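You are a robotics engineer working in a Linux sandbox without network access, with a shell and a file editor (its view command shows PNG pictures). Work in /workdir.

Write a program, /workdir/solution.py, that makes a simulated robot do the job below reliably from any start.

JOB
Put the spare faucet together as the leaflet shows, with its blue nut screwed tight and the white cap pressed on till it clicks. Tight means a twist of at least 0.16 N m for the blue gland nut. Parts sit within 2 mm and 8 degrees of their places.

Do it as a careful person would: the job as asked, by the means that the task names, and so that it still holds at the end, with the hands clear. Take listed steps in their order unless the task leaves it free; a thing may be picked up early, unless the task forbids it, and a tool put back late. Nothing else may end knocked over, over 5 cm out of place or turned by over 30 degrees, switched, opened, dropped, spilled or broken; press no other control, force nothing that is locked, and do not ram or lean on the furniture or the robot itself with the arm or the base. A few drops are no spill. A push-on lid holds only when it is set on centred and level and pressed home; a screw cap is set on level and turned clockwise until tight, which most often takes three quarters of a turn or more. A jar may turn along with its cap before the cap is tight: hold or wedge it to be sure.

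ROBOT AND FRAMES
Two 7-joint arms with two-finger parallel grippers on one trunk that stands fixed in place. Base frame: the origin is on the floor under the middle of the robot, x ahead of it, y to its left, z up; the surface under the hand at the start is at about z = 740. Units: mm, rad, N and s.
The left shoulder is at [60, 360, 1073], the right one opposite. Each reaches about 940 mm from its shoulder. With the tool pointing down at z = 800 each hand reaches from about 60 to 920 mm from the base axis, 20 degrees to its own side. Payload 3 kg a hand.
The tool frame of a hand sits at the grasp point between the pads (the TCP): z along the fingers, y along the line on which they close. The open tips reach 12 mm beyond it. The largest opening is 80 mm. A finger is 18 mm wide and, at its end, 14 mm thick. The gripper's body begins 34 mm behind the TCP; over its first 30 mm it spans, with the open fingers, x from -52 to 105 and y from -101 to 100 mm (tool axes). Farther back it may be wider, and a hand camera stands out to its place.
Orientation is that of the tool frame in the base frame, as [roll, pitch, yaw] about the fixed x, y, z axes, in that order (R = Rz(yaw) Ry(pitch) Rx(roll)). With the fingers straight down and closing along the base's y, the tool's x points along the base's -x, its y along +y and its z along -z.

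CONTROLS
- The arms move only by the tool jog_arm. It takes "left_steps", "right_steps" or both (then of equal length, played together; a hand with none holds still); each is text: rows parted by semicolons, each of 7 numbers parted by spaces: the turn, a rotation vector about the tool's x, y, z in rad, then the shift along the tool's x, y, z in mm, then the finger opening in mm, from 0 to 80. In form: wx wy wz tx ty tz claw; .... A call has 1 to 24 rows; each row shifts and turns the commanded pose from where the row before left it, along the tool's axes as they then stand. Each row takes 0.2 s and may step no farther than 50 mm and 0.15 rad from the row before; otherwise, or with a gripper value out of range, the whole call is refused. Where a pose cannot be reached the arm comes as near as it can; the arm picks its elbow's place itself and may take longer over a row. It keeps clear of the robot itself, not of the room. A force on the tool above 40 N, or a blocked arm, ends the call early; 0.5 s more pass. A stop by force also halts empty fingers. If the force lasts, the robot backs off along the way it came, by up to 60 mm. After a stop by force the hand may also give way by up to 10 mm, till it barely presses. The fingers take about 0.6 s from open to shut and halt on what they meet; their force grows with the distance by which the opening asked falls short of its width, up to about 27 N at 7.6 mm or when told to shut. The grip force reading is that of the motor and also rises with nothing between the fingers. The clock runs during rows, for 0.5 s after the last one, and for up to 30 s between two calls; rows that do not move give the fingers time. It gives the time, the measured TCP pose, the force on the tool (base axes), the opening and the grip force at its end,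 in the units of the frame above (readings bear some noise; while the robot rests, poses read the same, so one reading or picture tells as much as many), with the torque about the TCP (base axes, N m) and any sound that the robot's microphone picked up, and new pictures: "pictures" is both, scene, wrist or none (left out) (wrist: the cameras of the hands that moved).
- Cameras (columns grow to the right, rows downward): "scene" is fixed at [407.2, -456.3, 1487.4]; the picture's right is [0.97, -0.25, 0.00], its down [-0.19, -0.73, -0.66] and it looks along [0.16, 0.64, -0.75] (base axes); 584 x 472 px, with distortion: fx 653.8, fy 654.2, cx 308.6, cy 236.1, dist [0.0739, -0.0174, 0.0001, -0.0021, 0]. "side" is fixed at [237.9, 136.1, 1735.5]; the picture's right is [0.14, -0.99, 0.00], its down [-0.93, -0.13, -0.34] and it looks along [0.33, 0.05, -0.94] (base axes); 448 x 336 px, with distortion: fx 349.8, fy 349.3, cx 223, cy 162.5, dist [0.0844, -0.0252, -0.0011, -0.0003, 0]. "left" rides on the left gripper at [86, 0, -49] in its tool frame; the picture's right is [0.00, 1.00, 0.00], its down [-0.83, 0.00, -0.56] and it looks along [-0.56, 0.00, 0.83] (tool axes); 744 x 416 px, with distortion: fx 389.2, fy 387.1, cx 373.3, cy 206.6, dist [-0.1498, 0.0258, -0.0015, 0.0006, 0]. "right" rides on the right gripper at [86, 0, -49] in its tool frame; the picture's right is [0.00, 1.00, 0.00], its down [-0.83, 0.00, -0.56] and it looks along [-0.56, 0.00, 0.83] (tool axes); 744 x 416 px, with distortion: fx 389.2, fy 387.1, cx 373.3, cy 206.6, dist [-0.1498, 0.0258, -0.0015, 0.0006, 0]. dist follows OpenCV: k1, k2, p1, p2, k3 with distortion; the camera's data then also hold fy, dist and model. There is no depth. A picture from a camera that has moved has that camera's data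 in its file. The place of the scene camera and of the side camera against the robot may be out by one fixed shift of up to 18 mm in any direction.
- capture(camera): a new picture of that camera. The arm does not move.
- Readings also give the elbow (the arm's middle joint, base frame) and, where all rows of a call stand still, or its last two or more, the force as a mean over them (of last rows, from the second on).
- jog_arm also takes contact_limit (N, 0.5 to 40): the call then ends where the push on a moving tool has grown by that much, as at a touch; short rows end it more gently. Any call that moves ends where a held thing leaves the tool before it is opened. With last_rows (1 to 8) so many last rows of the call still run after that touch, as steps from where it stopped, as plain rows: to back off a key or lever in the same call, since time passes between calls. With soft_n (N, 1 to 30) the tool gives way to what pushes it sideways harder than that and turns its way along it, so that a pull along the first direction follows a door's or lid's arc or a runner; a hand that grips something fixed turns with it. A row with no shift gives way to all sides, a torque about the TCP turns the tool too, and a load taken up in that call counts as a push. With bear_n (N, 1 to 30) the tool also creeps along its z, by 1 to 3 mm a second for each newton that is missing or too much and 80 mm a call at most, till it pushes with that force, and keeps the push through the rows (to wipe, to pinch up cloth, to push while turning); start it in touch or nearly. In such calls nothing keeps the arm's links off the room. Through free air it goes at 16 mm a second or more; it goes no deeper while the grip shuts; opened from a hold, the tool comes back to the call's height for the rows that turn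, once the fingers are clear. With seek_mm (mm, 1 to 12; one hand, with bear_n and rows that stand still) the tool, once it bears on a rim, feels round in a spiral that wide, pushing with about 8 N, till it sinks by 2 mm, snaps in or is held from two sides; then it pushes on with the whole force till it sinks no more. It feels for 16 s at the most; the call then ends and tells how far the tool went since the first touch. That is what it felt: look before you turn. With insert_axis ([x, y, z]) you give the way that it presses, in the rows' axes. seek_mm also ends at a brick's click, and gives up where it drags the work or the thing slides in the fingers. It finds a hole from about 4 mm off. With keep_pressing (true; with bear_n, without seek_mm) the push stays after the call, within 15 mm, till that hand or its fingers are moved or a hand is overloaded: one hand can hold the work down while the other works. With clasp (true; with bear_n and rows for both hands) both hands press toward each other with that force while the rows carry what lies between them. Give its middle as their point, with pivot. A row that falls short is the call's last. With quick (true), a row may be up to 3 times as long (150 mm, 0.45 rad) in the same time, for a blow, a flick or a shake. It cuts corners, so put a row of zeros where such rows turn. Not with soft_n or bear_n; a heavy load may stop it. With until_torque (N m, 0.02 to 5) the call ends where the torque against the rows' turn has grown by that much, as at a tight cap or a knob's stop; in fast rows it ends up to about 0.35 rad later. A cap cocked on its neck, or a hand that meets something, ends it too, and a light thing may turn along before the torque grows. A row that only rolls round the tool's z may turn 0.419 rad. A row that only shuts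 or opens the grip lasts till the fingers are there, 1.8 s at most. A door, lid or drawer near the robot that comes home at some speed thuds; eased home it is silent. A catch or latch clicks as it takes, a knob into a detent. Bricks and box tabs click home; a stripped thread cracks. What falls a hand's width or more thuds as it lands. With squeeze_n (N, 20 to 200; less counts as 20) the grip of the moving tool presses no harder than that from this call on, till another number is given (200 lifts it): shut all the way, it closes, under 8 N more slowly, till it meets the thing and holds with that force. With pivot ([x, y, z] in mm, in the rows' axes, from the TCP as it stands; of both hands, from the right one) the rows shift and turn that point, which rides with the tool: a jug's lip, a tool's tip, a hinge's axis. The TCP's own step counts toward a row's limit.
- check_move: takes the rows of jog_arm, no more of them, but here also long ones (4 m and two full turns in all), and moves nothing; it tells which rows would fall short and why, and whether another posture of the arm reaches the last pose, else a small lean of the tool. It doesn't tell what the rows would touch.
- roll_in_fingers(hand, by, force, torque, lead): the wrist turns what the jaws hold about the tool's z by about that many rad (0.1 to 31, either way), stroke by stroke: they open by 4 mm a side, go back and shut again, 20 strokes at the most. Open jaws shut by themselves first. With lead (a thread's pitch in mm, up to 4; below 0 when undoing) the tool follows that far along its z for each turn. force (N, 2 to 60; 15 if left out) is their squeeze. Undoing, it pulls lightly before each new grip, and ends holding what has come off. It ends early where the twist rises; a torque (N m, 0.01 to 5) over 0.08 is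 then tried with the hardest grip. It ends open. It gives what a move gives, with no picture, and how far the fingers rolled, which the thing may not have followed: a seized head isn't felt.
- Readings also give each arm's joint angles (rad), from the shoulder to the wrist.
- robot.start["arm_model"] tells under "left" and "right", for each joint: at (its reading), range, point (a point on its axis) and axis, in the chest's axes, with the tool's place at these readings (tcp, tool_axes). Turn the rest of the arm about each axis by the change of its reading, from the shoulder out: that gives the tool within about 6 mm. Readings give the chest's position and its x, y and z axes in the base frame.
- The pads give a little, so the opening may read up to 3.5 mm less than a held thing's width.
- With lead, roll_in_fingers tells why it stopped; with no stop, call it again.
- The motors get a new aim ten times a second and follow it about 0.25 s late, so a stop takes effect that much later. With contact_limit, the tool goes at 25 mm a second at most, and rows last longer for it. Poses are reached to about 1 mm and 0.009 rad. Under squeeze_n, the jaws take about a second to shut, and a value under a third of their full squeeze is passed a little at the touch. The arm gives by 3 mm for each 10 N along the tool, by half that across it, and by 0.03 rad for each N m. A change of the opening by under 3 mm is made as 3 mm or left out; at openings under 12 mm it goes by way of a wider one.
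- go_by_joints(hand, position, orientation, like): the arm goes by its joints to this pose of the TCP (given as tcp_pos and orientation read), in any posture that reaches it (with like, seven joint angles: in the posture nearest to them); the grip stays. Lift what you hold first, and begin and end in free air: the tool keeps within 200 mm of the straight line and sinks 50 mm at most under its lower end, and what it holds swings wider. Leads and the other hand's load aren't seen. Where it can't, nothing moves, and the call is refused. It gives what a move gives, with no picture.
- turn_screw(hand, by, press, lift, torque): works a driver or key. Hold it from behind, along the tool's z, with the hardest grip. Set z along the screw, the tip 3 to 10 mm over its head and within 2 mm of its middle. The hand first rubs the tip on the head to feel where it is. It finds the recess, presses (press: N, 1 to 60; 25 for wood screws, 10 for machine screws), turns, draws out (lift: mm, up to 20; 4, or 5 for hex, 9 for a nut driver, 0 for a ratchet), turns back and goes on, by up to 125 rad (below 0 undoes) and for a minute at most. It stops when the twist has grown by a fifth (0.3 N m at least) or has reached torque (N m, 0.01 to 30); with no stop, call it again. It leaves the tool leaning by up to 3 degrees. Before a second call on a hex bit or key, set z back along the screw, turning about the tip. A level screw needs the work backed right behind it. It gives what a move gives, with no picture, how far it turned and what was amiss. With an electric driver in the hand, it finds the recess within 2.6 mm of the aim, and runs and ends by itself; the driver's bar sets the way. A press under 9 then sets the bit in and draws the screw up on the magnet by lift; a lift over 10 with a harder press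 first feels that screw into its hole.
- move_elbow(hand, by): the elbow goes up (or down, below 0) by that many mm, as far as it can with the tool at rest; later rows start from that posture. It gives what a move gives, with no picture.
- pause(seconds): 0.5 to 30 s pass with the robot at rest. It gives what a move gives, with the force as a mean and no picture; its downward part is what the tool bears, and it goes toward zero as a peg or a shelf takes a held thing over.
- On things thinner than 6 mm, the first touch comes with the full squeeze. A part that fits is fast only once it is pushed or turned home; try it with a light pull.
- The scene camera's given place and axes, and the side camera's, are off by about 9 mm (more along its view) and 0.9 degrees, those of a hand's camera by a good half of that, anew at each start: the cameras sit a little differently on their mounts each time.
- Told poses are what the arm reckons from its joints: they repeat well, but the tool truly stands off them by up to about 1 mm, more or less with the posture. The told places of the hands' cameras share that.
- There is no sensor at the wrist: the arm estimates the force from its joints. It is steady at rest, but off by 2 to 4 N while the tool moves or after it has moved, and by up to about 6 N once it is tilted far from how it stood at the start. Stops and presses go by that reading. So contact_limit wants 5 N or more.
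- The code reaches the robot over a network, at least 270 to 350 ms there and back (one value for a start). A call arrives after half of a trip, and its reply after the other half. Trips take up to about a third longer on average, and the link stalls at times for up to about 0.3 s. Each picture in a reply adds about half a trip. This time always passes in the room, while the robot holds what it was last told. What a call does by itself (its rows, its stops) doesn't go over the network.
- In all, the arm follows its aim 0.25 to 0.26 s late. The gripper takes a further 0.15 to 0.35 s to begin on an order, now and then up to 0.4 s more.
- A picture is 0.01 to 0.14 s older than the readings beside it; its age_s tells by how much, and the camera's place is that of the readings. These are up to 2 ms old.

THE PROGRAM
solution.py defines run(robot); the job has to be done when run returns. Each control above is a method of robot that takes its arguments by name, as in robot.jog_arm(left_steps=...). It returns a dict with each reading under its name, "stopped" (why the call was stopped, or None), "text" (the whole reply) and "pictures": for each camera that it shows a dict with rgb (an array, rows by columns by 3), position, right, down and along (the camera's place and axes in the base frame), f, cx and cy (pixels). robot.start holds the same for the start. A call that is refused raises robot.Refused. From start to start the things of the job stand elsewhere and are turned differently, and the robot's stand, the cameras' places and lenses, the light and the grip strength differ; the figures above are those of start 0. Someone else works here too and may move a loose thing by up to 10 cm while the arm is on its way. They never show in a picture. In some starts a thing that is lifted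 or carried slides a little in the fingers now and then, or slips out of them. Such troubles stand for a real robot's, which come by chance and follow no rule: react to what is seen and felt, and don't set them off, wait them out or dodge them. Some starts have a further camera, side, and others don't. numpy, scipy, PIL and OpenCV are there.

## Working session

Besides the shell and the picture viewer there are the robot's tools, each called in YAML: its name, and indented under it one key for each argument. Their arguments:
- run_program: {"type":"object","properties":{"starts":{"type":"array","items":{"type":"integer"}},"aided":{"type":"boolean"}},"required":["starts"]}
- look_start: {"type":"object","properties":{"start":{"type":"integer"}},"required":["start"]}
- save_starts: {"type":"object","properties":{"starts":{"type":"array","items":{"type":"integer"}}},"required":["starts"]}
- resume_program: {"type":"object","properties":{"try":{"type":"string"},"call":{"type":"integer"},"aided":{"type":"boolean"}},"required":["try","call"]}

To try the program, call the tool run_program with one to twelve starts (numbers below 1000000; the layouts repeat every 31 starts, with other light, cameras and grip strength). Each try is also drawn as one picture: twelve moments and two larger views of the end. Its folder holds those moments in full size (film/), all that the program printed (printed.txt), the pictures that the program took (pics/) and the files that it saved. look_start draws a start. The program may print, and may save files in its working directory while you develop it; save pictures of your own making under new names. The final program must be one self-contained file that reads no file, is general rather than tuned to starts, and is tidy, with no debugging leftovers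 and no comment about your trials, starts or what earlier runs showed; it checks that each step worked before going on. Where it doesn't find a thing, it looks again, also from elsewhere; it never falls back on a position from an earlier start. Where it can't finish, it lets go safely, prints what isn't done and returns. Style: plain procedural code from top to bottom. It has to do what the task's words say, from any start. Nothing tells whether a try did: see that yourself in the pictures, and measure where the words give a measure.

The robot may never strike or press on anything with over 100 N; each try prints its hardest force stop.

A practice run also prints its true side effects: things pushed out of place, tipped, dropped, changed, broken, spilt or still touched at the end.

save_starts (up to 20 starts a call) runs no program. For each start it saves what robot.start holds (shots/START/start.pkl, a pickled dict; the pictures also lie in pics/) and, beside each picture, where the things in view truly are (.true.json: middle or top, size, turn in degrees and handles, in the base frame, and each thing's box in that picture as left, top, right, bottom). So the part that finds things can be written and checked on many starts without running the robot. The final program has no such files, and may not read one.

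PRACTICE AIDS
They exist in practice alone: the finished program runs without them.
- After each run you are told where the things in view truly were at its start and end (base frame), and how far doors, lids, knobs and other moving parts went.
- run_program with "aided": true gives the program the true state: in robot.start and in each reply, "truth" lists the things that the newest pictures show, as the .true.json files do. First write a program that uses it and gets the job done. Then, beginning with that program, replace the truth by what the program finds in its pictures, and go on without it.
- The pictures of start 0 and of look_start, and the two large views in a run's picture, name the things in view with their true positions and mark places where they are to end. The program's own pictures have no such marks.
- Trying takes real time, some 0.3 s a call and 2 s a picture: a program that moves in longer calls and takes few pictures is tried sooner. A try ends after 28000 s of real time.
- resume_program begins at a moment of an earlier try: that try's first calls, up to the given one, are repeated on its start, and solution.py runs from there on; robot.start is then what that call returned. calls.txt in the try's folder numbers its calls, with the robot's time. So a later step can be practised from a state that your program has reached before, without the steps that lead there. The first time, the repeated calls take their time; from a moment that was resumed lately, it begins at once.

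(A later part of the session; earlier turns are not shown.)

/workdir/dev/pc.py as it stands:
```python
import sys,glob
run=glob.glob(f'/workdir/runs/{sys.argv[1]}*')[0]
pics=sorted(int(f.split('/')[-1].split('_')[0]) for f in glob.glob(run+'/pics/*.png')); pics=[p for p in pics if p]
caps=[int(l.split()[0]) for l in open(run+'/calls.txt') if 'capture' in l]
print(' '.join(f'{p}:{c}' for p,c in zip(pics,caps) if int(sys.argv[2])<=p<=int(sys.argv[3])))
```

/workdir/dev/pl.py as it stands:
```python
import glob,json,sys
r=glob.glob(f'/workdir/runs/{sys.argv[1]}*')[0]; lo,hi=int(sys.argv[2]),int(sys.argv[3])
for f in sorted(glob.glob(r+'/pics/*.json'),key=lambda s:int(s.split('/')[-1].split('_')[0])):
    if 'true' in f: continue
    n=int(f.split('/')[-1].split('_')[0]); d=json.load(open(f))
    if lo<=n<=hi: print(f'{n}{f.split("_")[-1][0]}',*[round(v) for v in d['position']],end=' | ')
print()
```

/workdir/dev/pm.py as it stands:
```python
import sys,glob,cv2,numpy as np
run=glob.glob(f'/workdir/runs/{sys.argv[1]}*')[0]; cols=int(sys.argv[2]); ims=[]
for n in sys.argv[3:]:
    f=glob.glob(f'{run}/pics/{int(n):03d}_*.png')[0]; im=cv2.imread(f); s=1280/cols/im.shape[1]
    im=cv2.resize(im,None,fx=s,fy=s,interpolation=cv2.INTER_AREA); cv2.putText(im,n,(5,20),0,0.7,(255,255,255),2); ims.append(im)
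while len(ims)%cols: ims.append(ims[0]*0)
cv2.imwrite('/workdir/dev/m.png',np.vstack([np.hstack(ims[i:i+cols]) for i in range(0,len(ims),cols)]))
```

run_program:
  starts: [7064,7065,7066,7067,7068,7069,7070,7071,7073,7074,7075,7076]

```text
start 7064: the program ran to its end; ended at 727 s after 427 calls; force stops 0; side effects: none; picture: runs/082_start7064/film.png
truly, at the start (base frame, mm): steel strainer cup middle [552.0, 62.0, 746.0], turned -149.0 degrees; black seat ring middle [784.0, 166.0, 745.0], turned -89.0 degrees; white valve disc middle [641.0, 181.0, 745.0], turned -166.0 degrees; brass spindle middle [623.0, 97.0, 766.0], turned 30.0 degrees; red packing ring middle [569.0, 7.0, 745.0], turned -75.0 degrees; blue faucet lever middle [578.0, -72.0, 746.0], turned 118.0 degrees; blue gland nut middle [702.0, -77.0, 748.0], turned 77.0 degrees; white lever cap middle [707.0, 233.0, 746.0], turned 102.0 degrees
truly, at the end (base frame, mm): steel strainer cup middle [670.0, 70.0, 800.0], turned 61.0 degrees; black seat ring middle [670.0, 71.0, 811.0], turned -92.0 degrees; white valve disc middle [670.0, 70.0, 822.0], turned -91.0 degrees; brass spindle middle [670.0, 70.0, 854.0], turned 179.0 degrees; red packing ring middle [670.0, 70.0, 841.0], turned -95.0 degrees; blue faucet lever middle [642.0, 70.0, 867.0], turned 179.0 degrees; blue gland nut middle [670.0, 70.0, 844.0], turned 112.0 degrees; white lever cap middle [670.0, 70.0, 880.0], turned 112.0 degrees; fan wheel middle [570.0, -460.0, 761.0], turned -90.0 degrees

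start 7065: the program ran to its end; ended at 690 s after 413 calls; force stops 0; side effects: none; picture: runs/082_start7065/film.png
truly, at the start (base frame, mm): steel strainer cup middle [451.0, 247.0, 746.0], turned -50.0 degrees; black seat ring middle [541.0, 210.0, 745.0], turned -102.0 degrees; white valve disc middle [656.0, 282.0, 745.0], turned -92.0 degrees; brass spindle middle [663.0, -80.0, 766.0], turned 52.0 degrees; red packing ring middle [665.0, 31.0, 745.0], turned 54.0 degrees; blue faucet lever middle [580.0, 1.0, 746.0], turned 12.0 degrees; blue gland nut middle [547.0, 143.0, 748.0], turned 116.0 degrees; white lever cap middle [701.0, 349.0, 746.0], turned 49.0 degrees
truly, at the end (base frame, mm): steel strainer cup middle [670.0, 120.0, 800.0], turned -29.0 degrees; black seat ring middle [670.0, 120.0, 811.0], turned -52.0 degrees; white valve disc middle [670.0, 120.0, 822.0], turned -91.0 degrees; brass spindle middle [670.0, 120.0, 854.0], turned 91.0 degrees; red packing ring middle [671.0, 120.0, 841.0], turned 88.0 degrees; blue faucet lever middle [642.0, 120.0, 867.0], turned -179.0 degrees; blue gland nut middle [670.0, 120.0, 844.0], turned 100.0 degrees; white lever cap middle [670.0, 120.0, 880.0], turned 49.0 degrees; fan wheel middle [570.0, -410.0, 761.0], turned -90.0 degrees; faucet leaflet middle [895.0, 118.0, 873.0], turned -97.0 degrees

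start 7066: the program ran to its end; ended at 736 s after 443 calls; force stops 0; side effects: none; picture: runs/082_start7066/film.png
truly, at the start (base frame, mm): steel strainer cup middle [566.0, 145.0, 746.0], turned -88.0 degrees; black seat ring middle [628.0, 97.0, 745.0], turned 6.0 degrees; white valve disc middle [620.0, 192.0, 745.0], turned -105.0 degrees; brass spindle middle [656.0, 7.0, 766.0], turned -48.0 degrees; red packing ring middle [489.0, 262.0, 745.0], turned -171.0 degrees; blue faucet lever middle [717.0, -91.0, 746.0], turned 13.0 degrees; blue gland nut middle [782.0, 209.0, 748.0], turned -83.0 degrees; white lever cap middle [524.0, 94.0, 746.0], turned -93.0 degrees
truly, at the end (base frame, mm): steel strainer cup middle [720.0, 70.0, 800.0], turned -81.0 degrees; black seat ring middle [719.0, 70.0, 811.0], turned 88.0 degrees; white valve disc middle [720.0, 70.0, 822.0], turned -91.0 degrees; brass spindle middle [720.0, 70.0, 854.0], turned -90.0 degrees; red packing ring middle [720.0, 70.0, 841.0], turned -162.0 degrees; blue faucet lever middle [692.0, 70.0, 867.0], turned -179.0 degrees; blue gland nut middle [720.0, 70.0, 844.0], turned -51.0 degrees; white lever cap middle [720.0, 70.0, 880.0], turned -63.0 degrees; fan wheel middle [620.0, -460.0, 761.0], turned -90.0 degrees

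start 7067: the program ran to its end; ended at 1048 s after 637 calls; force stops 0; side effects: none; picture: runs/082_start7067/film.png
truly, at the start (base frame, mm): steel strainer cup middle [504.0, 231.0, 746.0], turned 46.0 degrees; black seat ring middle [739.0, 200.0, 745.0], turned 139.0 degrees; white valve disc middle [608.0, 239.0, 745.0], turned -118.0 degrees; brass spindle middle [609.0, 81.0, 766.0], turned -172.0 degrees; red packing ring middle [633.0, 311.0, 745.0], turned 70.0 degrees; blue faucet lever middle [808.0, -90.0, 746.0], turned -91.0 degrees; blue gland nut middle [628.0, 4.0, 748.0], turned 51.0 degrees; white lever cap middle [766.0, -142.0, 746.0], turned 36.0 degrees
truly, at the end (base frame, mm): steel strainer cup middle [720.0, 70.0, 800.0], turned 63.0 degrees; black seat ring middle [721.0, 70.0, 811.0], turned -171.0 degrees; white valve disc middle [720.0, 70.0, 822.0], turned -90.0 degrees; brass spindle middle [720.0, 70.0, 854.0], turned 180.0 degrees; red packing ring middle [720.0, 70.0, 841.0], turned 69.0 degrees; blue faucet lever middle [692.0, 70.0, 867.0], turned 180.0 degrees; blue gland nut middle [720.0, 70.0, 844.0], turned 26.0 degrees; white lever cap middle [720.0, 70.0, 880.0], turned 99.0 degrees; fan wheel middle [620.0, -460.0, 761.0], turned -90.0 degrees
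fitting the spindle: stopped in row 3 (left hand): the held thing left the tool; the commanded pose is now the measured one

start 7068: the program ran to its end; ended at 677 s after 402 calls; force stops 0; side effects: none; picture: runs/082_start7068/film.png
truly, at the start (base frame, mm): steel strainer cup middle [523.0, 340.0, 746.0], turned 26.0 degrees; black seat ring middle [761.0, 18.0, 745.0], turned -22.0 degrees; white valve disc middle [453.0, 209.0, 745.0], turned 14.0 degrees; brass spindle middle [549.0, -75.0, 766.0], turned 70.0 degrees; red packing ring middle [622.0, 95.0, 745.0], turned 74.0 degrees; blue faucet lever middle [669.0, 246.0, 746.0], turned 32.0 degrees; blue gland nut middle [587.0, 8.0, 748.0], turned 95.0 degrees; white lever cap middle [723.0, 469.0, 746.0], turned 109.0 degrees; fan wheel middle [620.0, -360.0, 761.0], turned -90.0 degrees
truly, at the end (base frame, mm): steel strainer cup middle [719.0, 170.0, 800.0], turned 31.0 degrees; black seat ring middle [719.0, 170.0, 811.0], turned 2.0 degrees; white valve disc middle [720.0, 170.0, 822.0], turned 89.0 degrees; brass spindle middle [720.0, 170.0, 854.0], turned 90.0 degrees; red packing ring middle [720.0, 170.0, 841.0], turned 44.0 degrees; blue faucet lever middle [692.0, 170.0, 867.0], turned 180.0 degrees; blue gland nut middle [720.0, 170.0, 844.0], turned 126.0 degrees; white lever cap middle [720.0, 170.0, 880.0], turned 99.0 degrees; faucet leaflet middle [976.0, 243.0, 873.0], turned -91.0 degrees; fan wheel middle [620.0, -360.0, 761.0], turned -90.0 degrees

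start 7069: the program ran to its end; ended at 746 s after 486 calls; force stops 0; side effects: none; picture: runs/082_start7069/film.png
truly, at the start (base frame, mm): steel strainer cup middle [759.0, 277.0, 746.0], turned -43.0 degrees; black seat ring middle [448.0, -96.0, 745.0], turned -55.0 degrees; white valve disc middle [602.0, 349.0, 745.0], turned -3.0 degrees; brass spindle middle [610.0, -163.0, 766.0], turned -162.0 degrees; red packing ring middle [468.0, 229.0, 745.0], turned 15.0 degrees; blue faucet lever middle [757.0, -69.0, 746.0], turned -138.0 degrees; blue gland nut middle [535.0, -71.0, 748.0], turned 162.0 degrees; white lever cap middle [518.0, 270.0, 746.0], turned 166.0 degrees
truly, at the end (base frame, mm): steel strainer cup middle [670.0, 70.0, 800.0], turned -28.0 degrees; black seat ring middle [670.0, 70.0, 811.0], turned -1.0 degrees; white valve disc middle [670.0, 70.0, 822.0], turned 89.0 degrees; red packing ring middle [670.0, 70.0, 841.0], turned 48.0 degrees; blue faucet lever middle [641.0, 70.0, 867.0], turned -180.0 degrees; blue gland nut middle [670.0, 70.0, 844.0], turned -159.0 degrees; white lever cap middle [670.0, 70.0, 880.0], turned 167.0 degrees; fan wheel middle [570.0, -460.0, 761.0], turned -90.0 degrees

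start 7070: the program ran to its end; ended at 761 s after 468 calls; force stops 0; side effects: none; picture: runs/082_start7070/film.png
truly, at the start (base frame, mm): steel strainer cup middle [643.0, 419.0, 746.0], turned 145.0 degrees; black seat ring middle [573.0, 287.0, 745.0], turned -80.0 degrees; white valve disc middle [705.0, 444.0, 745.0], turned -44.0 degrees; brass spindle middle [640.0, 163.0, 766.0], turned 53.0 degrees; red packing ring middle [641.0, 80.0, 745.0], turned -175.0 degrees; blue faucet lever middle [702.0, 21.0, 746.0], turned -12.0 degrees; blue gland nut middle [531.0, -85.0, 748.0], turned -169.0 degrees; white lever cap middle [716.0, 361.0, 746.0], turned 145.0 degrees; fan wheel middle [620.0, -410.0, 761.0], turned -90.0 degrees; blower side plate middle [787.0, -409.0, 765.0], turned -70.0 degrees; faucet leaflet middle [940.0, 142.0, 873.0], turned -86.0 degrees
truly, at the end (base frame, mm): steel strainer cup middle [720.0, 120.0, 800.0], turned 136.0 degrees; black seat ring middle [720.0, 120.0, 811.0], turned -74.0 degrees; white valve disc middle [720.0, 120.0, 822.0], turned -88.0 degrees; brass spindle middle [720.0, 120.0, 854.0], turned 179.0 degrees; red packing ring middle [720.0, 120.0, 841.0], turned 179.0 degrees; blue faucet lever middle [692.0, 120.0, 867.0], turned 179.0 degrees; blue gland nut middle [720.0, 120.0, 844.0], turned -127.0 degrees; white lever cap middle [720.0, 120.0, 880.0], turned 145.0 degrees; fan wheel middle [620.0, -410.0, 761.0], turned -90.0 degrees; faucet leaflet middle [940.0, 142.0, 873.0], turned -86.0 degrees

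start 7071: the program ran to its end; ended at 763 s after 462 calls; force stops 0; side effects: none; picture: runs/082_start7071/film.png
truly, at the start (base frame, mm): steel strainer cup middle [539.0, 342.0, 746.0], turned -75.0 degrees; black seat ring middle [530.0, 124.0, 745.0], turned -103.0 degrees; white valve disc middle [650.0, 0.0, 745.0], turned -175.0 degrees; brass spindle middle [688.0, -217.0, 766.0], turned -114.0 degrees; red packing ring middle [681.0, 219.0, 745.0], turned -86.0 degrees; blue faucet lever middle [569.0, -98.0, 746.0], turned 53.0 degrees; blue gland nut middle [566.0, 241.0, 748.0], turned -95.0 degrees; white lever cap middle [495.0, 222.0, 746.0], turned -8.0 degrees; faucet leaflet middle [921.0, 40.0, 873.0], turned -92.0 degrees
truly, at the end (base frame, mm): steel strainer cup middle [670.0, 120.0, 800.0], turned -75.0 degrees; black seat ring middle [670.0, 121.0, 811.0], turned -60.0 degrees; white valve disc middle [670.0, 121.0, 822.0], turned 91.0 degrees; brass spindle middle [670.0, 120.0, 854.0], turned -90.0 degrees; red packing ring middle [670.0, 120.0, 841.0], turned -17.0 degrees; blue faucet lever middle [642.0, 120.0, 867.0], turned 180.0 degrees; blue gland nut middle [670.0, 120.0, 844.0], turned -75.0 degrees; white lever cap middle [670.0, 120.0, 880.0], turned 12.0 degrees; fan wheel middle [570.0, -410.0, 761.0], turned -90.0 degrees

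start 7073: the program ran to its end; ended at 911 s after 571 calls; force stops 0; side effects: none; picture: runs/082_start7073/film.png
truly, at the start (base frame, mm): steel strainer cup middle [823.0, 243.0, 746.0], turned -134.0 degrees; black seat ring middle [812.0, -145.0, 745.0], turned 96.0 degrees; white valve disc middle [653.0, -18.0, 745.0], turned 54.0 degrees; brass spindle middle [731.0, 194.0, 766.0], turned -15.0 degrees; red packing ring middle [594.0, 194.0, 745.0], turned -19.0 degrees; blue faucet lever middle [503.0, -68.0, 746.0], turned -109.0 degrees; blue gland nut middle [626.0, 74.0, 748.0], turned -63.0 degrees; white lever cap middle [735.0, -61.0, 746.0], turned -2.0 degrees
truly, at the end (base frame, mm): steel strainer cup middle [720.0, 70.0, 800.0], turned -125.0 degrees; black seat ring middle [720.0, 70.0, 811.0], turned 137.0 degrees; white valve disc middle [720.0, 70.0, 822.0], turned 89.0 degrees; brass spindle middle [720.0, 70.0, 854.0], turned 0.0 degrees; red packing ring middle [720.0, 70.0, 841.0], turned 1.0 degrees; blue faucet lever middle [692.0, 69.0, 867.0], turned -180.0 degrees; blue gland nut middle [720.0, 70.0, 844.0], turned -8.0 degrees; white lever cap middle [720.0, 70.0, 880.0], turned 31.0 degrees; fan wheel middle [620.0, -460.0, 761.0], turned -90.0 degrees
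fitting the disc: the fingers did not shut on it

start 7074: the program ran to its end; ended at 1092 s after 688 calls; force stops 0; side effects: none; picture: runs/082_start7074/film.png
truly, at the start (base frame, mm): steel strainer cup middle [561.0, -28.0, 746.0], turned 37.0 degrees; black seat ring middle [648.0, 299.0, 745.0], turned 174.0 degrees; white valve disc middle [600.0, 97.0, 745.0], turned -95.0 degrees; brass spindle middle [678.0, -119.0, 766.0], turned -39.0 degrees; red packing ring middle [713.0, 417.0, 745.0], turned -69.0 degrees; blue faucet lever middle [773.0, -7.0, 746.0], turned 6.0 degrees; blue gland nut middle [586.0, -191.0, 748.0], turned 122.0 degrees; white lever cap middle [505.0, 112.0, 746.0], turned 156.0 degrees; fan wheel middle [570.0, -460.0, 761.0], turned -90.0 degrees; blower side plate middle [737.0, -459.0, 765.0], turned -70.0 degrees; faucet leaflet middle [929.0, 154.0, 873.0], turned -89.0 degrees
truly, at the end (base frame, mm): steel strainer cup middle [669.0, 70.0, 800.0], turned -26.0 degrees; white valve disc middle [670.0, 70.0, 822.0], turned 90.0 degrees; brass spindle middle [670.0, 70.0, 854.0], turned 0.0 degrees; red packing ring middle [670.0, 70.0, 841.0], turned -79.0 degrees; blue faucet lever middle [642.0, 70.0, 867.0], turned -180.0 degrees; blue gland nut middle [670.0, 70.0, 844.0], turned 167.0 degrees; white lever cap middle [670.0, 70.0, 880.0], turned -173.0 degrees; fan wheel middle [570.0, -460.0, 761.0], turned -90.0 degrees; faucet leaflet middle [929.0, 154.0, 873.0], turned -89.0 degrees
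fitting the strainer: stopped in row 2 (left hand): the held thing left the tool; the commanded pose is now the measured one
fitting the seat ring: stopped in row 5 (left hand): the held thing left the tool; the commanded pose is now the measured one
fitting the seat ring: stopped in row 4 (left hand): the held thing left the tool; the commanded pose is now the measured one

start 7075: the program ran to its end; ended at 914 s after 566 calls; force stops 0; side effects: none; picture: runs/082_start7075/film.png
truly, at the start (base frame, mm): steel strainer cup middle [829.0, 213.0, 746.0], turned 89.0 degrees; black seat ring middle [720.0, -205.0, 745.0], turned 164.0 degrees; white valve disc middle [749.0, -32.0, 745.0], turned 88.0 degrees; brass spindle middle [868.0, -150.0, 766.0], turned 29.0 degrees; red packing ring middle [844.0, 273.0, 745.0], turned 86.0 degrees; blue faucet lever middle [658.0, -97.0, 746.0], turned -109.0 degrees; blue gland nut middle [746.0, 184.0, 748.0], turned 87.0 degrees; white lever cap middle [593.0, 13.0, 746.0], turned 91.0 degrees; fan wheel middle [670.0, -460.0, 761.0], turned -90.0 degrees
truly, at the end (base frame, mm): steel strainer cup middle [771.0, 70.0, 800.0], turned 57.0 degrees; black seat ring middle [770.0, 70.0, 811.0], turned -138.0 degrees; white valve disc middle [770.0, 70.0, 822.0], turned 91.0 degrees; brass spindle middle [770.0, 70.0, 854.0], turned 90.0 degrees; red packing ring middle [770.0, 70.0, 841.0], turned 97.0 degrees; blue faucet lever middle [742.0, 70.0, 867.0], turned -179.0 degrees; blue gland nut middle [770.0, 70.0, 844.0], turned 140.0 degrees; white lever cap middle [770.0, 70.0, 880.0], turned 121.0 degrees; fan wheel middle [670.0, -460.0, 761.0], turned -90.0 degrees

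start 7076: the program ran to its end; ended at 803 s after 477 calls; force stops 0; side effects: none; picture: runs/082_start7076/film.png
truly, at the start (base frame, mm): steel strainer cup middle [616.0, 262.0, 746.0], turned -73.0 degrees; black seat ring middle [610.0, -31.0, 745.0], turned 95.0 degrees; white valve disc middle [600.0, 355.0, 745.0], turned -64.0 degrees; brass spindle middle [503.0, -124.0, 766.0], turned -35.0 degrees; red packing ring middle [472.0, 117.0, 745.0], turned -56.0 degrees; blue faucet lever middle [565.0, -242.0, 746.0], turned -30.0 degrees; blue gland nut middle [668.0, 190.0, 748.0], turned -93.0 degrees; white lever cap middle [724.0, 407.0, 746.0], turned -1.0 degrees; faucet leaflet middle [939.0, -18.0, 873.0], turned -101.0 degrees
truly, at the end (base frame, mm): steel strainer cup middle [720.0, 71.0, 800.0], turned -66.0 degrees; black seat ring middle [720.0, 70.0, 811.0], turned 160.0 degrees; white valve disc middle [720.0, 70.0, 822.0], turned 91.0 degrees; brass spindle middle [720.0, 70.0, 854.0], turned -1.0 degrees; red packing ring middle [720.0, 70.0, 841.0], turned -26.0 degrees; blue faucet lever middle [692.0, 70.0, 867.0], turned 180.0 degrees; blue gland nut middle [720.0, 70.0, 844.0], turned -47.0 degrees; white lever cap middle [720.0, 70.0, 880.0], turned -94.0 degrees; fan wheel middle [620.0, -460.0, 761.0], turned -90.0 degrees
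fitting the cap: stopped in row 9 (left hand): the held thing left the tool; the commanded pose is now the measured one
```

```bash
cd /workdir; python dev/pl.py 082_start7074 60 260; python dev/pl.py 082_start7073 150 300; python dev/t_end.py 081 082; python -c "
import cv2; im=cv2.imread('dev/m.png'); cv2.imwrite('dev/m.png',cv2.resize(im,None,fx=.75,fy=.75,interpolation=cv2.INTER_AREA))"
```

```text
60l 585 139 955 | 65l 586 90 940 | 71l 544 57 863 | 76l 514 -51 863 | 80l 514 -51 830 | 99l 598 71 945 | 107l 637 72 972 | 115l 650 95 970 | 119l 548 86 1087 | 121l 595 336 1106 | 125l 407 336 1126 | 130l 410 4 1121 | 138l 659 -68 941 | 148l 585 -13 840 | 154l 624 -143 863 | 159l 624 -144 831 | 176l 598 71 945 | 181l 638 71 970 | 185l 562 313 863 | 190l 562 314 830 | 204l 599 72 946 | 208l 638 71 971 | 215l 650 95 971 | 219l 548 86 1086 | 223l 594 336 1105 | 229l 406 336 1125 | 235l 410 3 1122 | 240l 659 225 922 | 246l 662 248 912 | 248l 661 241 908 | 
152r 728 -158 834 | 160r 732 -176 862 | 162r 732 -175 856 | 184l 524 -85 862 | 187l 525 -85 829 | 206l 654 71 938 | 210l 694 70 962 | 215l 623 -99 862 | 217l 624 -98 857 | 232l 552 84 1077 | 236l 598 335 1096 | 240l 409 335 1116 | 246l 413 2 1112 | 252l 593 10 912 | 256l 588 91 863 | 261l 587 91 830 | 279l 654 71 936 | 283l 694 71 962 | 288l 694 71 962 | 294l 664 250 878 | 296l 665 250 845 | 
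```

View /workdir/dev/m.png

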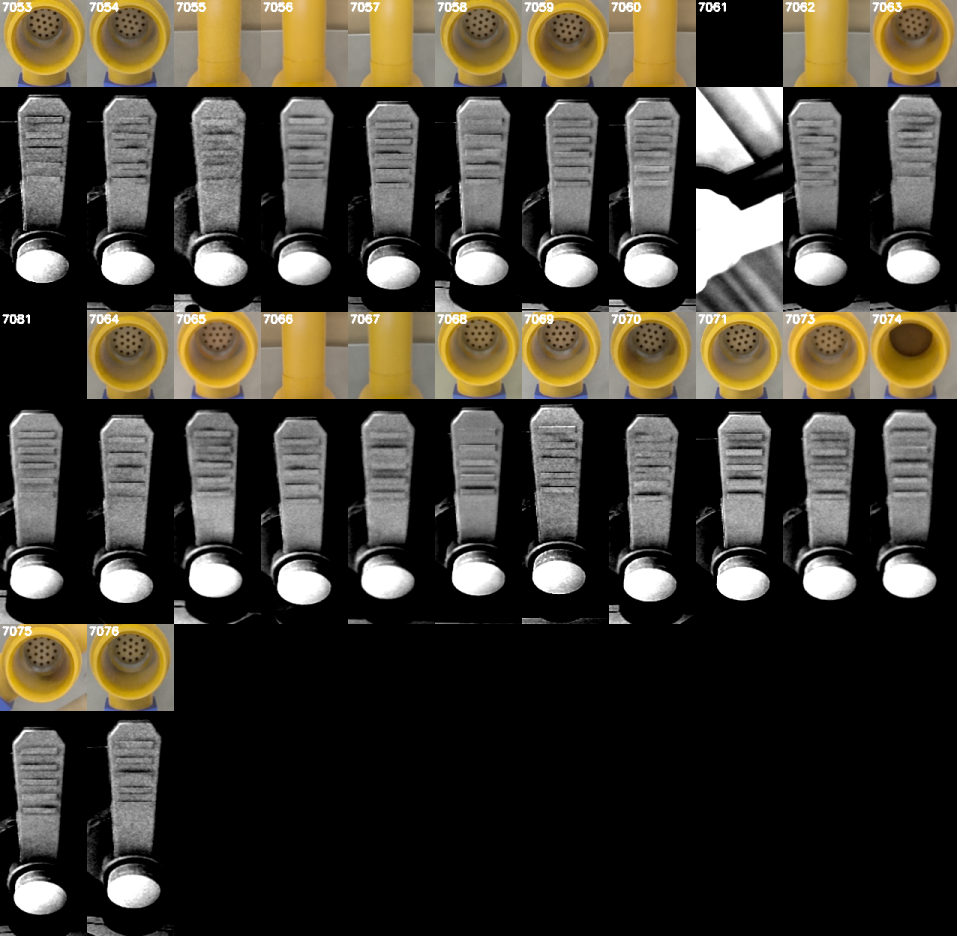

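```bash
cd /workdir; python dev/pm.py 082_start7074 3 148 181 208; cp dev/m.png dev/m1.png; python dev/pm.py 082_start7073 3 215 217 252; cp dev/m.png dev/m2.png; L=$(ls runs/081_start7061/pics/*_left.png | sed 's/.*\///; s/_.*//' | sort -n | tail -3 | tr '\n' ' '); python dev/pm.py 081_start7061 3 $L; python -c "
import cv2,numpy as np
cv2.imwrite('dev/m.png',np.vstack([cv2.imread('dev/m1.png'),cv2.imread('dev/m2.png'),cv2.imread('dev/m.png')]))"
```

```text
(no output)
```

View /workdir/dev/m.png

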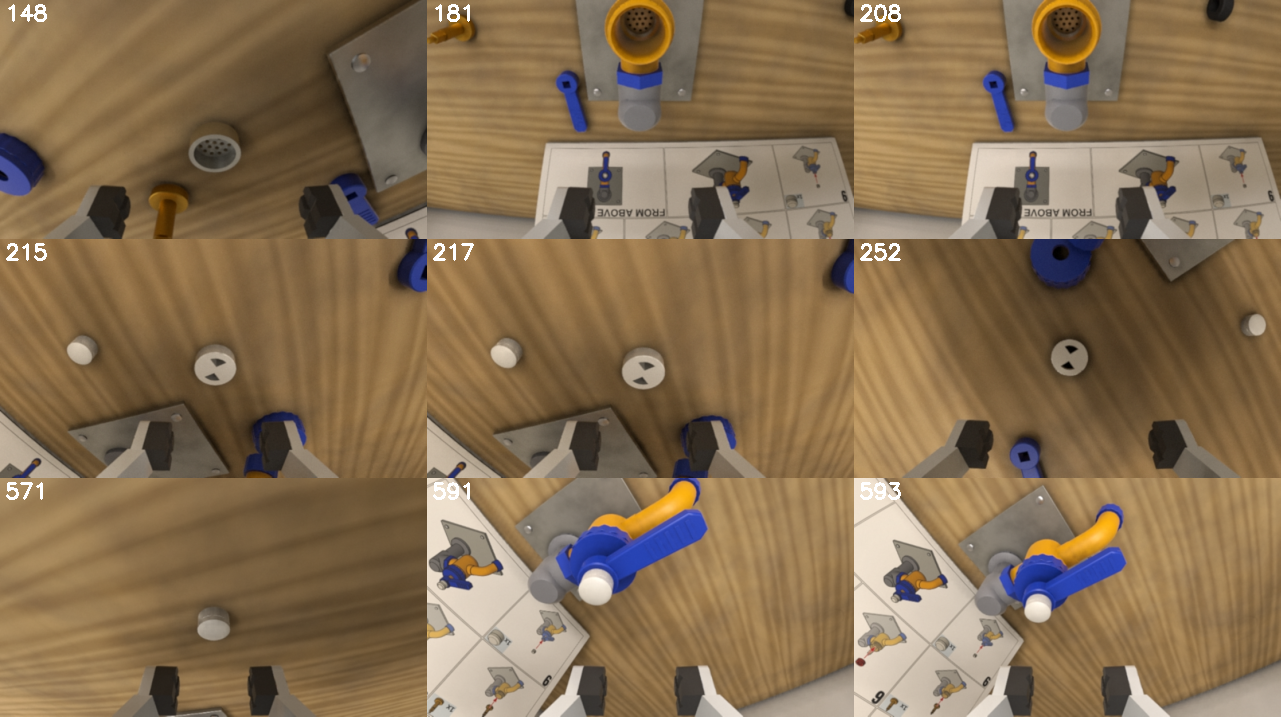

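run_program:
  starts: [7077,7078,7079,7080,7082,7083,7103,52001,52012,52023,52034,52045]

```text
start 7077: the program ran to its end; ended at 809 s after 490 calls; force stops 0; side effects: none; picture: runs/083_start7077/film.png
truly, at the start (base frame, mm): steel strainer cup middle [476.0, 231.0, 746.0], turned 84.0 degrees; black seat ring middle [725.0, -170.0, 745.0], turned 143.0 degrees; white valve disc middle [694.0, -83.0, 745.0], turned -111.0 degrees; brass spindle middle [755.0, -84.0, 766.0], turned 1.0 degrees; red packing ring middle [546.0, 59.0, 745.0], turned -40.0 degrees; blue faucet lever middle [599.0, -204.0, 746.0], turned -107.0 degrees; blue gland nut middle [677.0, 222.0, 748.0], turned -73.0 degrees; white lever cap middle [646.0, -22.0, 746.0], turned -20.0 degrees; fan wheel middle [620.0, -460.0, 761.0], turned -90.0 degrees; faucet leaflet middle [963.0, 88.0, 873.0], turned -87.0 degrees
truly, at the end (base frame, mm): steel strainer cup middle [720.0, 70.0, 800.0], turned 105.0 degrees; black seat ring middle [720.0, 70.0, 811.0], turned -152.0 degrees; white valve disc middle [720.0, 70.0, 822.0], turned -90.0 degrees; brass spindle middle [721.0, 70.0, 854.0], turned 89.0 degrees; red packing ring middle [720.0, 70.0, 841.0], turned -11.0 degrees; blue faucet lever middle [692.0, 70.0, 867.0], turned 179.0 degrees; blue gland nut middle [720.0, 70.0, 844.0], turned -59.0 degrees; white lever cap middle [721.0, 70.0, 880.0], turned -78.0 degrees; fan wheel middle [620.0, -460.0, 761.0], turned -90.0 degrees

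start 7078: the program ran to its end; ended at 729 s after 434 calls; force stops 0; side effects: none; picture: runs/083_start7078/film.png
truly, at the start (base frame, mm): steel strainer cup middle [650.0, 325.0, 746.0], turned -64.0 degrees; black seat ring middle [582.0, 163.0, 745.0], turned -110.0 degrees; white valve disc middle [549.0, 309.0, 745.0], turned 94.0 degrees; brass spindle middle [627.0, 236.0, 766.0], turned -137.0 degrees; red packing ring middle [633.0, 452.0, 745.0], turned 138.0 degrees; blue faucet lever middle [698.0, -89.0, 746.0], turned -22.0 degrees; blue gland nut middle [730.0, 51.0, 748.0], turned -21.0 degrees; white lever cap middle [567.0, 118.0, 746.0], turned 74.0 degrees
truly, at the end (base frame, mm): steel strainer cup middle [721.0, 170.0, 800.0], turned -90.0 degrees; black seat ring middle [720.0, 170.0, 811.0], turned -158.0 degrees; white valve disc middle [720.0, 171.0, 822.0], turned 90.0 degrees; brass spindle middle [720.0, 170.0, 854.0], turned -90.0 degrees; red packing ring middle [720.0, 170.0, 841.0], turned 127.0 degrees; blue faucet lever middle [692.0, 170.0, 867.0], turned 180.0 degrees; blue gland nut middle [720.0, 170.0, 844.0], turned -69.0 degrees; white lever cap middle [720.0, 170.0, 880.0], turned 94.0 degrees; fan wheel middle [620.0, -360.0, 761.0], turned -90.0 degrees

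start 7079: the program ran to its end; ended at 727 s after 449 calls; force stops 0; side effects: none; picture: runs/083_start7079/film.png
truly, at the start (base frame, mm): steel strainer cup middle [718.0, 259.0, 746.0], turned -98.0 degrees; black seat ring middle [522.0, -174.0, 745.0], turned 22.0 degrees; white valve disc middle [494.0, 181.0, 745.0], turned 173.0 degrees; brass spindle middle [577.0, -191.0, 766.0], turned 81.0 degrees; red packing ring middle [492.0, 277.0, 745.0], turned -79.0 degrees; blue faucet lever middle [740.0, -187.0, 746.0], turned -105.0 degrees; blue gland nut middle [646.0, -112.0, 748.0], turned -94.0 degrees; white lever cap middle [594.0, 190.0, 746.0], turned 89.0 degrees
truly, at the end (base frame, mm): steel strainer cup middle [720.0, 70.0, 800.0], turned -88.0 degrees; black seat ring middle [719.0, 70.0, 811.0], turned 88.0 degrees; white valve disc middle [720.0, 70.0, 822.0], turned -89.0 degrees; brass spindle middle [720.0, 70.0, 854.0], turned 89.0 degrees; red packing ring middle [720.0, 70.0, 841.0], turned -70.0 degrees; blue faucet lever middle [692.0, 70.0, 867.0], turned 179.0 degrees; blue gland nut middle [720.0, 70.0, 844.0], turned -52.0 degrees; white lever cap middle [720.0, 70.0, 880.0], turned 108.0 degrees; fan wheel middle [620.0, -460.0, 761.0], turned -90.0 degrees; faucet leaflet middle [917.0, 161.0, 873.0], turned -87.0 degrees

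start 7080: the program ran to its end; ended at 649 s after 396 calls; force stops 0; side effects: none; picture: runs/083_start7080/film.png
truly, at the start (base frame, mm): steel strainer cup middle [557.0, 96.0, 746.0], turned 28.0 degrees; black seat ring middle [786.0, -146.0, 745.0], turned 68.0 degrees; white valve disc middle [610.0, 247.0, 745.0], turned 123.0 degrees; brass spindle middle [684.0, -167.0, 766.0], turned 132.0 degrees; red packing ring middle [775.0, 342.0, 745.0], turned 171.0 degrees; blue faucet lever middle [562.0, -191.0, 746.0], turned 3.0 degrees; blue gland nut middle [596.0, -1.0, 748.0], turned 25.0 degrees; white lever cap middle [507.0, 123.0, 746.0], turned 149.0 degrees
truly, at the end (base frame, mm): steel strainer cup middle [670.0, 71.0, 800.0], turned 21.0 degrees; black seat ring middle [670.0, 70.0, 814.0], turned 106.0 degrees; white valve disc middle [670.0, 70.0, 828.0], turned -92.0 degrees; brass spindle middle [680.0, 75.0, 858.0], turned 178.0 degrees; red packing ring middle [775.0, 342.0, 745.0], turned 171.0 degrees; blue faucet lever middle [562.0, -191.0, 746.0], turned 3.0 degrees; blue gland nut middle [596.0, -1.0, 748.0], turned 25.0 degrees; white lever cap middle [507.0, 123.0, 746.0], turned 149.0 degrees; fan wheel middle [570.0, -460.0, 761.0], turned -90.0 degrees; faucet leaflet middle [920.0, 127.0, 873.0], turned -87.0 degrees
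fitting the spindle: it does not go in
finishing the spindle: the parts in the bore do not stack up to their height
finishing the spindle: its square could not be turned
finishing the spindle: the parts in the bore do not stack up to their height
Not done: spindle, packing ring, nut, lever, cap (finishing the spindle failed 3 times)

start 7082: the program ran to its end; ended at 893 s after 526 calls; force stops 0; side effects: none; picture: runs/083_start7082/film.png
truly, at the start (base frame, mm): steel strainer cup middle [765.0, 231.0, 746.0], turned -5.0 degrees; black seat ring middle [797.0, -269.0, 745.0], turned -83.0 degrees; white valve disc middle [758.0, -94.0, 745.0], turned -44.0 degrees; brass spindle middle [706.0, 113.0, 766.0], turned 162.0 degrees; red packing ring middle [704.0, 334.0, 745.0], turned -67.0 degrees; blue faucet lever middle [670.0, -95.0, 746.0], turned 60.0 degrees; blue gland nut middle [636.0, 128.0, 748.0], turned 121.0 degrees; white lever cap middle [716.0, 257.0, 746.0], turned -105.0 degrees
truly, at the end (base frame, mm): steel strainer cup middle [770.0, 70.0, 800.0], turned 5.0 degrees; black seat ring middle [770.0, 70.0, 811.0], turned -25.0 degrees; white valve disc middle [770.0, 70.0, 822.0], turned 90.0 degrees; brass spindle middle [770.0, 70.0, 854.0], turned -180.0 degrees; red packing ring middle [770.0, 70.0, 841.0], turned -67.0 degrees; blue faucet lever middle [742.0, 70.0, 867.0], turned -180.0 degrees; blue gland nut middle [770.0, 70.0, 844.0], turned 149.0 degrees; white lever cap middle [770.0, 70.0, 880.0], turned -96.0 degrees; fan wheel middle [670.0, -460.0, 761.0], turned -90.0 degrees

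start 7083: the program ran to its end; ended at 959 s after 581 calls; force stops 0; side effects: none; picture: runs/083_start7083/film.png
truly, at the start (base frame, mm): steel strainer cup middle [631.0, 176.0, 746.0], turned -123.0 degrees; black seat ring middle [545.0, -39.0, 745.0], turned 66.0 degrees; white valve disc middle [799.0, 262.0, 745.0], turned 80.0 degrees; brass spindle middle [778.0, -238.0, 766.0], turned -22.0 degrees; red packing ring middle [559.0, 172.0, 745.0], turned -21.0 degrees; blue faucet lever middle [615.0, 9.0, 746.0], turned 95.0 degrees; blue gland nut middle [793.0, -137.0, 748.0], turned -37.0 degrees; white lever cap middle [618.0, 350.0, 746.0], turned -78.0 degrees
truly, at the end (base frame, mm): steel strainer cup middle [720.0, 70.0, 800.0], turned -92.0 degrees; black seat ring middle [720.0, 70.0, 811.0], turned 106.0 degrees; white valve disc middle [720.0, 70.0, 822.0], turned 88.0 degrees; brass spindle middle [770.0, -127.0, 749.0], turned 10.0 degrees; red packing ring middle [559.0, 172.0, 745.0], turned -21.0 degrees; blue faucet lever middle [615.0, 9.0, 746.0], turned 95.0 degrees; blue gland nut middle [799.0, -123.0, 748.0], turned -51.0 degrees; white lever cap middle [618.0, 350.0, 746.0], turned -78.0 degrees; fan wheel middle [620.0, -460.0, 761.0], turned -90.0 degrees
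fitting the spindle: stopped in row 6 (right hand): the held thing left the tool; the commanded pose is now the measured one
fitting the spindle: no hand can get at it
fitting the spindle: no hand can get at it
fitting the spindle: no hand can get at it
fitting the spindle: no hand can get at it
fitting the spindle: no hand can get at it
fitting the spindle: no hand can get at it
fitting the spindle: no hand can get at it
fitting the spindle: no hand can get at it
fitting the spindle: no hand can get at it
fitting the spindle: no hand can get at it
fitting the spindle: no hand can get at it
fitting the spindle: no hand can get at it
fitting the spindle: no hand can get at it
Not done: spindle, packing ring, nut, lever, cap (fitting the spindle failed 14 times)

start 7103: the program ran to its end; ended at 751 s after 474 calls; force stops 0; side effects: none; picture: runs/083_start7103/film.png
truly, at the start (base frame, mm): steel strainer cup middle [564.0, 104.0, 746.0], turned 28.0 degrees; black seat ring middle [618.0, 36.0, 745.0], turned -151.0 degrees; white valve disc middle [471.0, 142.0, 745.0], turned 81.0 degrees; brass spindle middle [698.0, -230.0, 766.0], turned 2.0 degrees; red packing ring middle [677.0, 334.0, 745.0], turned -108.0 degrees; blue faucet lever middle [609.0, -79.0, 746.0], turned 62.0 degrees; blue gland nut middle [568.0, 189.0, 748.0], turned -79.0 degrees; white lever cap middle [679.0, -41.0, 746.0], turned 44.0 degrees
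truly, at the end (base frame, mm): steel strainer cup middle [720.0, 69.0, 800.0], turned 58.0 degrees; black seat ring middle [720.0, 71.0, 811.0], turned -151.0 degrees; white valve disc middle [720.0, 70.0, 822.0], turned 90.0 degrees; brass spindle middle [720.0, 70.0, 854.0], turned 90.0 degrees; red packing ring middle [720.0, 70.0, 841.0], turned -108.0 degrees; blue faucet lever middle [692.0, 70.0, 867.0], turned 180.0 degrees; blue gland nut middle [720.0, 70.0, 844.0], turned -56.0 degrees; white lever cap middle [720.0, 70.0, 880.0], turned -16.0 degrees; fan wheel middle [620.0, -460.0, 761.0], turned -90.0 degrees

start 52001: the program ran to its end; ended at 853 s after 509 calls; force stops 0; side effects: none; picture: runs/083_start52001/film.png
truly, at the start (base frame, mm): steel strainer cup middle [765.0, 230.0, 746.0], turned -5.0 degrees; black seat ring middle [797.0, -269.0, 745.0], turned -83.0 degrees; white valve disc middle [758.0, -94.0, 745.0], turned -44.0 degrees; brass spindle middle [706.0, 113.0, 766.0], turned 162.0 degrees; red packing ring middle [704.0, 334.0, 745.0], turned -67.0 degrees; blue faucet lever middle [670.0, -95.0, 746.0], turned 60.0 degrees; blue gland nut middle [636.0, 128.0, 748.0], turned 121.0 degrees; white lever cap middle [716.0, 257.0, 746.0], turned -105.0 degrees
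truly, at the end (base frame, mm): steel strainer cup middle [770.0, 70.0, 800.0], turned 5.0 degrees; black seat ring middle [770.0, 70.0, 811.0], turned -15.0 degrees; white valve disc middle [770.0, 70.0, 822.0], turned 90.0 degrees; brass spindle middle [770.0, 70.0, 854.0], turned 91.0 degrees; red packing ring middle [770.0, 70.0, 841.0], turned -67.0 degrees; blue faucet lever middle [742.0, 70.0, 867.0], turned -179.0 degrees; blue gland nut middle [770.0, 70.0, 844.0], turned 144.0 degrees; white lever cap middle [770.0, 70.0, 880.0], turned -96.0 degrees; fan wheel middle [670.0, -460.0, 761.0], turned -90.0 degrees

start 52012: the program ran to its end; ended at 666 s after 415 calls; force stops 0; side effects: none; picture: runs/083_start52012/film.png
truly, at the start (base frame, mm): steel strainer cup middle [737.0, 487.0, 746.0], turned 159.0 degrees; black seat ring middle [617.0, 78.0, 745.0], turned 6.0 degrees; white valve disc middle [461.0, 336.0, 745.0], turned -10.0 degrees; brass spindle middle [681.0, 281.0, 766.0], turned 29.0 degrees; red packing ring middle [627.0, 420.0, 745.0], turned -105.0 degrees; blue faucet lever middle [711.0, 58.0, 746.0], turned -130.0 degrees; blue gland nut middle [575.0, -21.0, 748.0], turned 77.0 degrees; white lever cap middle [623.0, 195.0, 746.0], turned -99.0 degrees
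truly, at the end (base frame, mm): steel strainer cup middle [720.0, 170.0, 800.0], turned 149.0 degrees; black seat ring middle [720.0, 170.0, 811.0], turned -7.0 degrees; white valve disc middle [720.0, 170.0, 822.0], turned 90.0 degrees; brass spindle middle [720.0, 170.0, 854.0], turned 90.0 degrees; red packing ring middle [720.0, 170.0, 841.0], turned -115.0 degrees; blue faucet lever middle [692.0, 170.0, 867.0], turned 180.0 degrees; blue gland nut middle [720.0, 170.0, 844.0], turned 118.0 degrees; white lever cap middle [720.0, 170.0, 880.0], turned -5.0 degrees; faucet leaflet middle [931.0, 292.0, 873.0], turned -77.0 degrees; fan wheel middle [620.0, -360.0, 761.0], turned -90.0 degrees

start 52023: the program ran to its end; ended at 899 s after 543 calls; force stops 0; side effects: none; picture: runs/083_start52023/film.png
truly, at the start (base frame, mm): steel strainer cup middle [823.0, 243.0, 746.0], turned -134.0 degrees; black seat ring middle [812.0, -145.0, 745.0], turned 96.0 degrees; white valve disc middle [653.0, -18.0, 745.0], turned 54.0 degrees; brass spindle middle [731.0, 195.0, 766.0], turned -15.0 degrees; red packing ring middle [594.0, 194.0, 745.0], turned -19.0 degrees; blue faucet lever middle [503.0, -67.0, 746.0], turned -109.0 degrees; blue gland nut middle [626.0, 74.0, 748.0], turned -63.0 degrees; white lever cap middle [736.0, -61.0, 746.0], turned -2.0 degrees
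truly, at the end (base frame, mm): steel strainer cup middle [720.0, 70.0, 800.0], turned -109.0 degrees; black seat ring middle [720.0, 70.0, 811.0], turned 137.0 degrees; white valve disc middle [720.0, 71.0, 822.0], turned -90.0 degrees; brass spindle middle [720.0, 70.0, 854.0], turned 0.0 degrees; red packing ring middle [720.0, 71.0, 841.0], turned 1.0 degrees; blue faucet lever middle [692.0, 71.0, 867.0], turned 180.0 degrees; blue gland nut middle [720.0, 70.0, 844.0], turned -10.0 degrees; white lever cap middle [720.0, 70.0, 880.0], turned 48.0 degrees; fan wheel middle [620.0, -460.0, 761.0], turned -90.0 degrees

start 52034: the program ran to its end; ended at 845 s after 528 calls; force stops 0; side effects: none; picture: runs/083_start52034/film.png
truly, at the start (base frame, mm): steel strainer cup middle [733.0, 217.0, 746.0], turned 119.0 degrees; black seat ring middle [596.0, -95.0, 745.0], turned -20.0 degrees; white valve disc middle [612.0, 277.0, 745.0], turned 46.0 degrees; brass spindle middle [680.0, -275.0, 766.0], turned -72.0 degrees; red packing ring middle [845.0, 168.0, 745.0], turned -36.0 degrees; blue faucet lever middle [732.0, -53.0, 746.0], turned -72.0 degrees; blue gland nut middle [548.0, 42.0, 748.0], turned 11.0 degrees; white lever cap middle [655.0, 213.0, 746.0], turned -123.0 degrees
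truly, at the end (base frame, mm): steel strainer cup middle [720.0, 70.0, 800.0], turned 124.0 degrees; black seat ring middle [719.0, 70.0, 811.0], turned 21.0 degrees; white valve disc middle [720.0, 70.0, 822.0], turned 92.0 degrees; brass spindle middle [720.0, 70.0, 854.0], turned 0.0 degrees; red packing ring middle [720.0, 70.0, 841.0], turned -42.0 degrees; blue faucet lever middle [692.0, 70.0, 867.0], turned 179.0 degrees; blue gland nut middle [720.0, 70.0, 844.0], turned 46.0 degrees; white lever cap middle [720.0, 70.0, 880.0], turned -113.0 degrees; fan wheel middle [620.0, -460.0, 761.0], turned -90.0 degrees

start 52045: the program ran to its end; ended at 723 s after 423 calls; force stops 0; side effects: none; picture: runs/083_start52045/film.png
truly, at the start (base frame, mm): steel strainer cup middle [552.0, 62.0, 746.0], turned -149.0 degrees; black seat ring middle [784.0, 167.0, 745.0], turned -89.0 degrees; white valve disc middle [641.0, 181.0, 745.0], turned -166.0 degrees; brass spindle middle [623.0, 97.0, 766.0], turned 31.0 degrees; red packing ring middle [569.0, 7.0, 745.0], turned -75.0 degrees; blue faucet lever middle [578.0, -72.0, 746.0], turned 118.0 degrees; blue gland nut middle [702.0, -77.0, 748.0], turned 77.0 degrees; white lever cap middle [707.0, 233.0, 746.0], turned 102.0 degrees; fan wheel middle [570.0, -460.0, 761.0], turned -90.0 degrees
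truly, at the end (base frame, mm): steel strainer cup middle [670.0, 70.0, 800.0], turned -32.0 degrees; black seat ring middle [670.0, 70.0, 811.0], turned -122.0 degrees; white valve disc middle [670.0, 70.0, 822.0], turned -93.0 degrees; brass spindle middle [670.0, 70.0, 854.0], turned 180.0 degrees; red packing ring middle [670.0, 70.0, 841.0], turned -95.0 degrees; blue faucet lever middle [642.0, 70.0, 867.0], turned 180.0 degrees; blue gland nut middle [670.0, 70.0, 844.0], turned 111.0 degrees; white lever cap middle [670.0, 70.0, 880.0], turned 112.0 degrees; fan wheel middle [570.0, -460.0, 761.0], turned -90.0 degrees
```

```bash
cd /workdir; python dev/pl.py 083_start7080 60 460; echo; python dev/pl.py 083_start7083 150 400; python dev/pc.py 083_start7080 60 300
```

```text
63l 586 139 955 | 69l 586 89 939 | 77l 471 83 863 | 79l 472 82 834 | 102l 596 70 948 | 106l 636 71 973 | 120r 698 -156 959 | 128r 688 -165 899 | 132r 674 -214 869 | 137r 743 -73 859 | 144r 775 -232 859 | 148r 700 -110 849 | 155r 700 -159 834 | 162r 718 -200 862 | 167r 719 -202 856 | 198l 374 46 864 | 201l 375 46 833 | 220l 596 71 948 | 225l 636 71 973 | 230l 649 97 973 | 234l 611 334 863 | 236l 610 333 833 | 260l 597 70 948 | 281l 636 71 974 | 285l 636 71 974 | 289l 610 -105 866 | 291l 613 -107 860 | 312l 374 46 878 | 317l 374 46 849 | 354l 375 46 878 | 359l 372 47 849 | 390l 636 71 973 | 

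152l 720 293 862 | 154l 718 292 829 | 169l 647 73 943 | 175l 687 72 968 | 179l 687 72 968 | 190r 689 -240 959 | 198r 693 -245 899 | 202r 674 -294 869 | 209r 751 -156 859 | 218r 764 -322 859 | 223r 692 -195 889 | 227r 692 -245 834 | 234r 691 -248 877 | 237r 694 -252 872 | 252l 546 88 1083 | 258l 593 338 1104 | 262l 404 338 1123 | 268l 409 6 1120 | 275l 776 -132 920 | 283l 546 88 1084 | 288l 592 338 1103 | 294l 404 338 1123 | 303l 409 6 1118 | 312l 776 -132 919 | 318l 546 87 1084 | 322l 592 338 1103 | 327l 404 338 1123 | 335l 410 6 1119 | 341l 776 -131 919 | 346l 546 87 1084 | 352l 592 337 1103 | 356l 404 337 1123 | 363l 409 6 1119 | 372l 775 -133 920 | 379l 546 88 1084 | 384l 591 337 1103 | 389l 404 337 1123 | 398l 409 5 1119 | 
63:52 69:57 77:63 79:65 102:84 106:88 120:99 128:106 132:110 137:114 144:119 148:123 155:129 162:135 167:140 198:167 201:170 220:187 225:192 230:196 234:200 236:202 260:224 281:243 285:247 289:251 291:253
```

```bash
cd /workdir; python - <<'E'
import cv2,numpy as np
def crop(run,n,box,s):
    im=cv2.imread(f'runs/{run}/pics/{n:03d}_left.png')[box[1]:box[3],box[0]:box[2]]; im=cv2.resize(im,(s,s),interpolation=cv2.INTER_CUBIC)
    im=np.clip(255*(im/255.)**0.65,0,255).astype(np.uint8); cv2.putText(im,str(n),(4,18),0,0.6,(255,255,255),2); return im
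r='083_start7080'
a=[crop(r,106,(302,0,442,140),250),crop(r,201,(272,150,472,350),250),crop(r,220,(292,0,452,160),250),crop(r,225,(302,0,442,140),250),crop(r,230,(302,0,442,140),250)]
b=[crop(r,260,(292,0,452,160),250),crop(r,281,(302,0,442,140),250),crop(r,285,(302,0,442,140),250),crop(r,390,(302,0,442,140),250),crop('083_start7083',275,(222,60,522,360),250)]
cv2.imwrite('dev/m.png',np.vstack([np.hstack(a),np.hstack(b)]))
E
sed -n '168,248p' runs/083_start7080/calls.txt | awk '{printf "%s:%s%s ",$1,$2,($4=="jog_arm"?"":$4)}'
```

```text
168:254.3 169:255.3 170:255.7capture 171:257.3 172:259.2 173:260.9 174:263.0 175:266.1 176:267.3 177:268.4 178:269.4 179:271.3 180:272.8 181:274.3 182:275.4 183:276.5 184:277.6 185:278.7 186:279.7 187:280.1capture 188:281.6 189:282.9 190:283.9 191:285.0 192:285.3capture 193:286.6 194:289.6 195:290.7 196:291.1capture 197:292.6 198:295.3 199:297.0 200:297.4capture 201:299.0 202:299.5capture 203:301.1 204:303.0 205:304.1 206:305.2 207:306.2 208:307.9 209:309.4move_elbow 210:311.4 211:317.1 212:319.6 213:320.9 214:322.1 215:323.1 216:324.2 217:325.2 218:327.1 219:328.6 220:330.1 221:333.4 222:334.7 223:335.7 224:336.1capture 225:337.4 226:338.4 227:339.7 228:341.6 229:342.6 230:343.7 231:344.8 232:346.4 233:348.2 234:349.8 235:351.0 236:352.3 237:358.0 238:359.6 239:361.1 240:362.5 241:363.6 242:364.7 243:365.1capture 244:366.4 245:367.6 246:368.6 247:369.0capture 248:370.9 
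```

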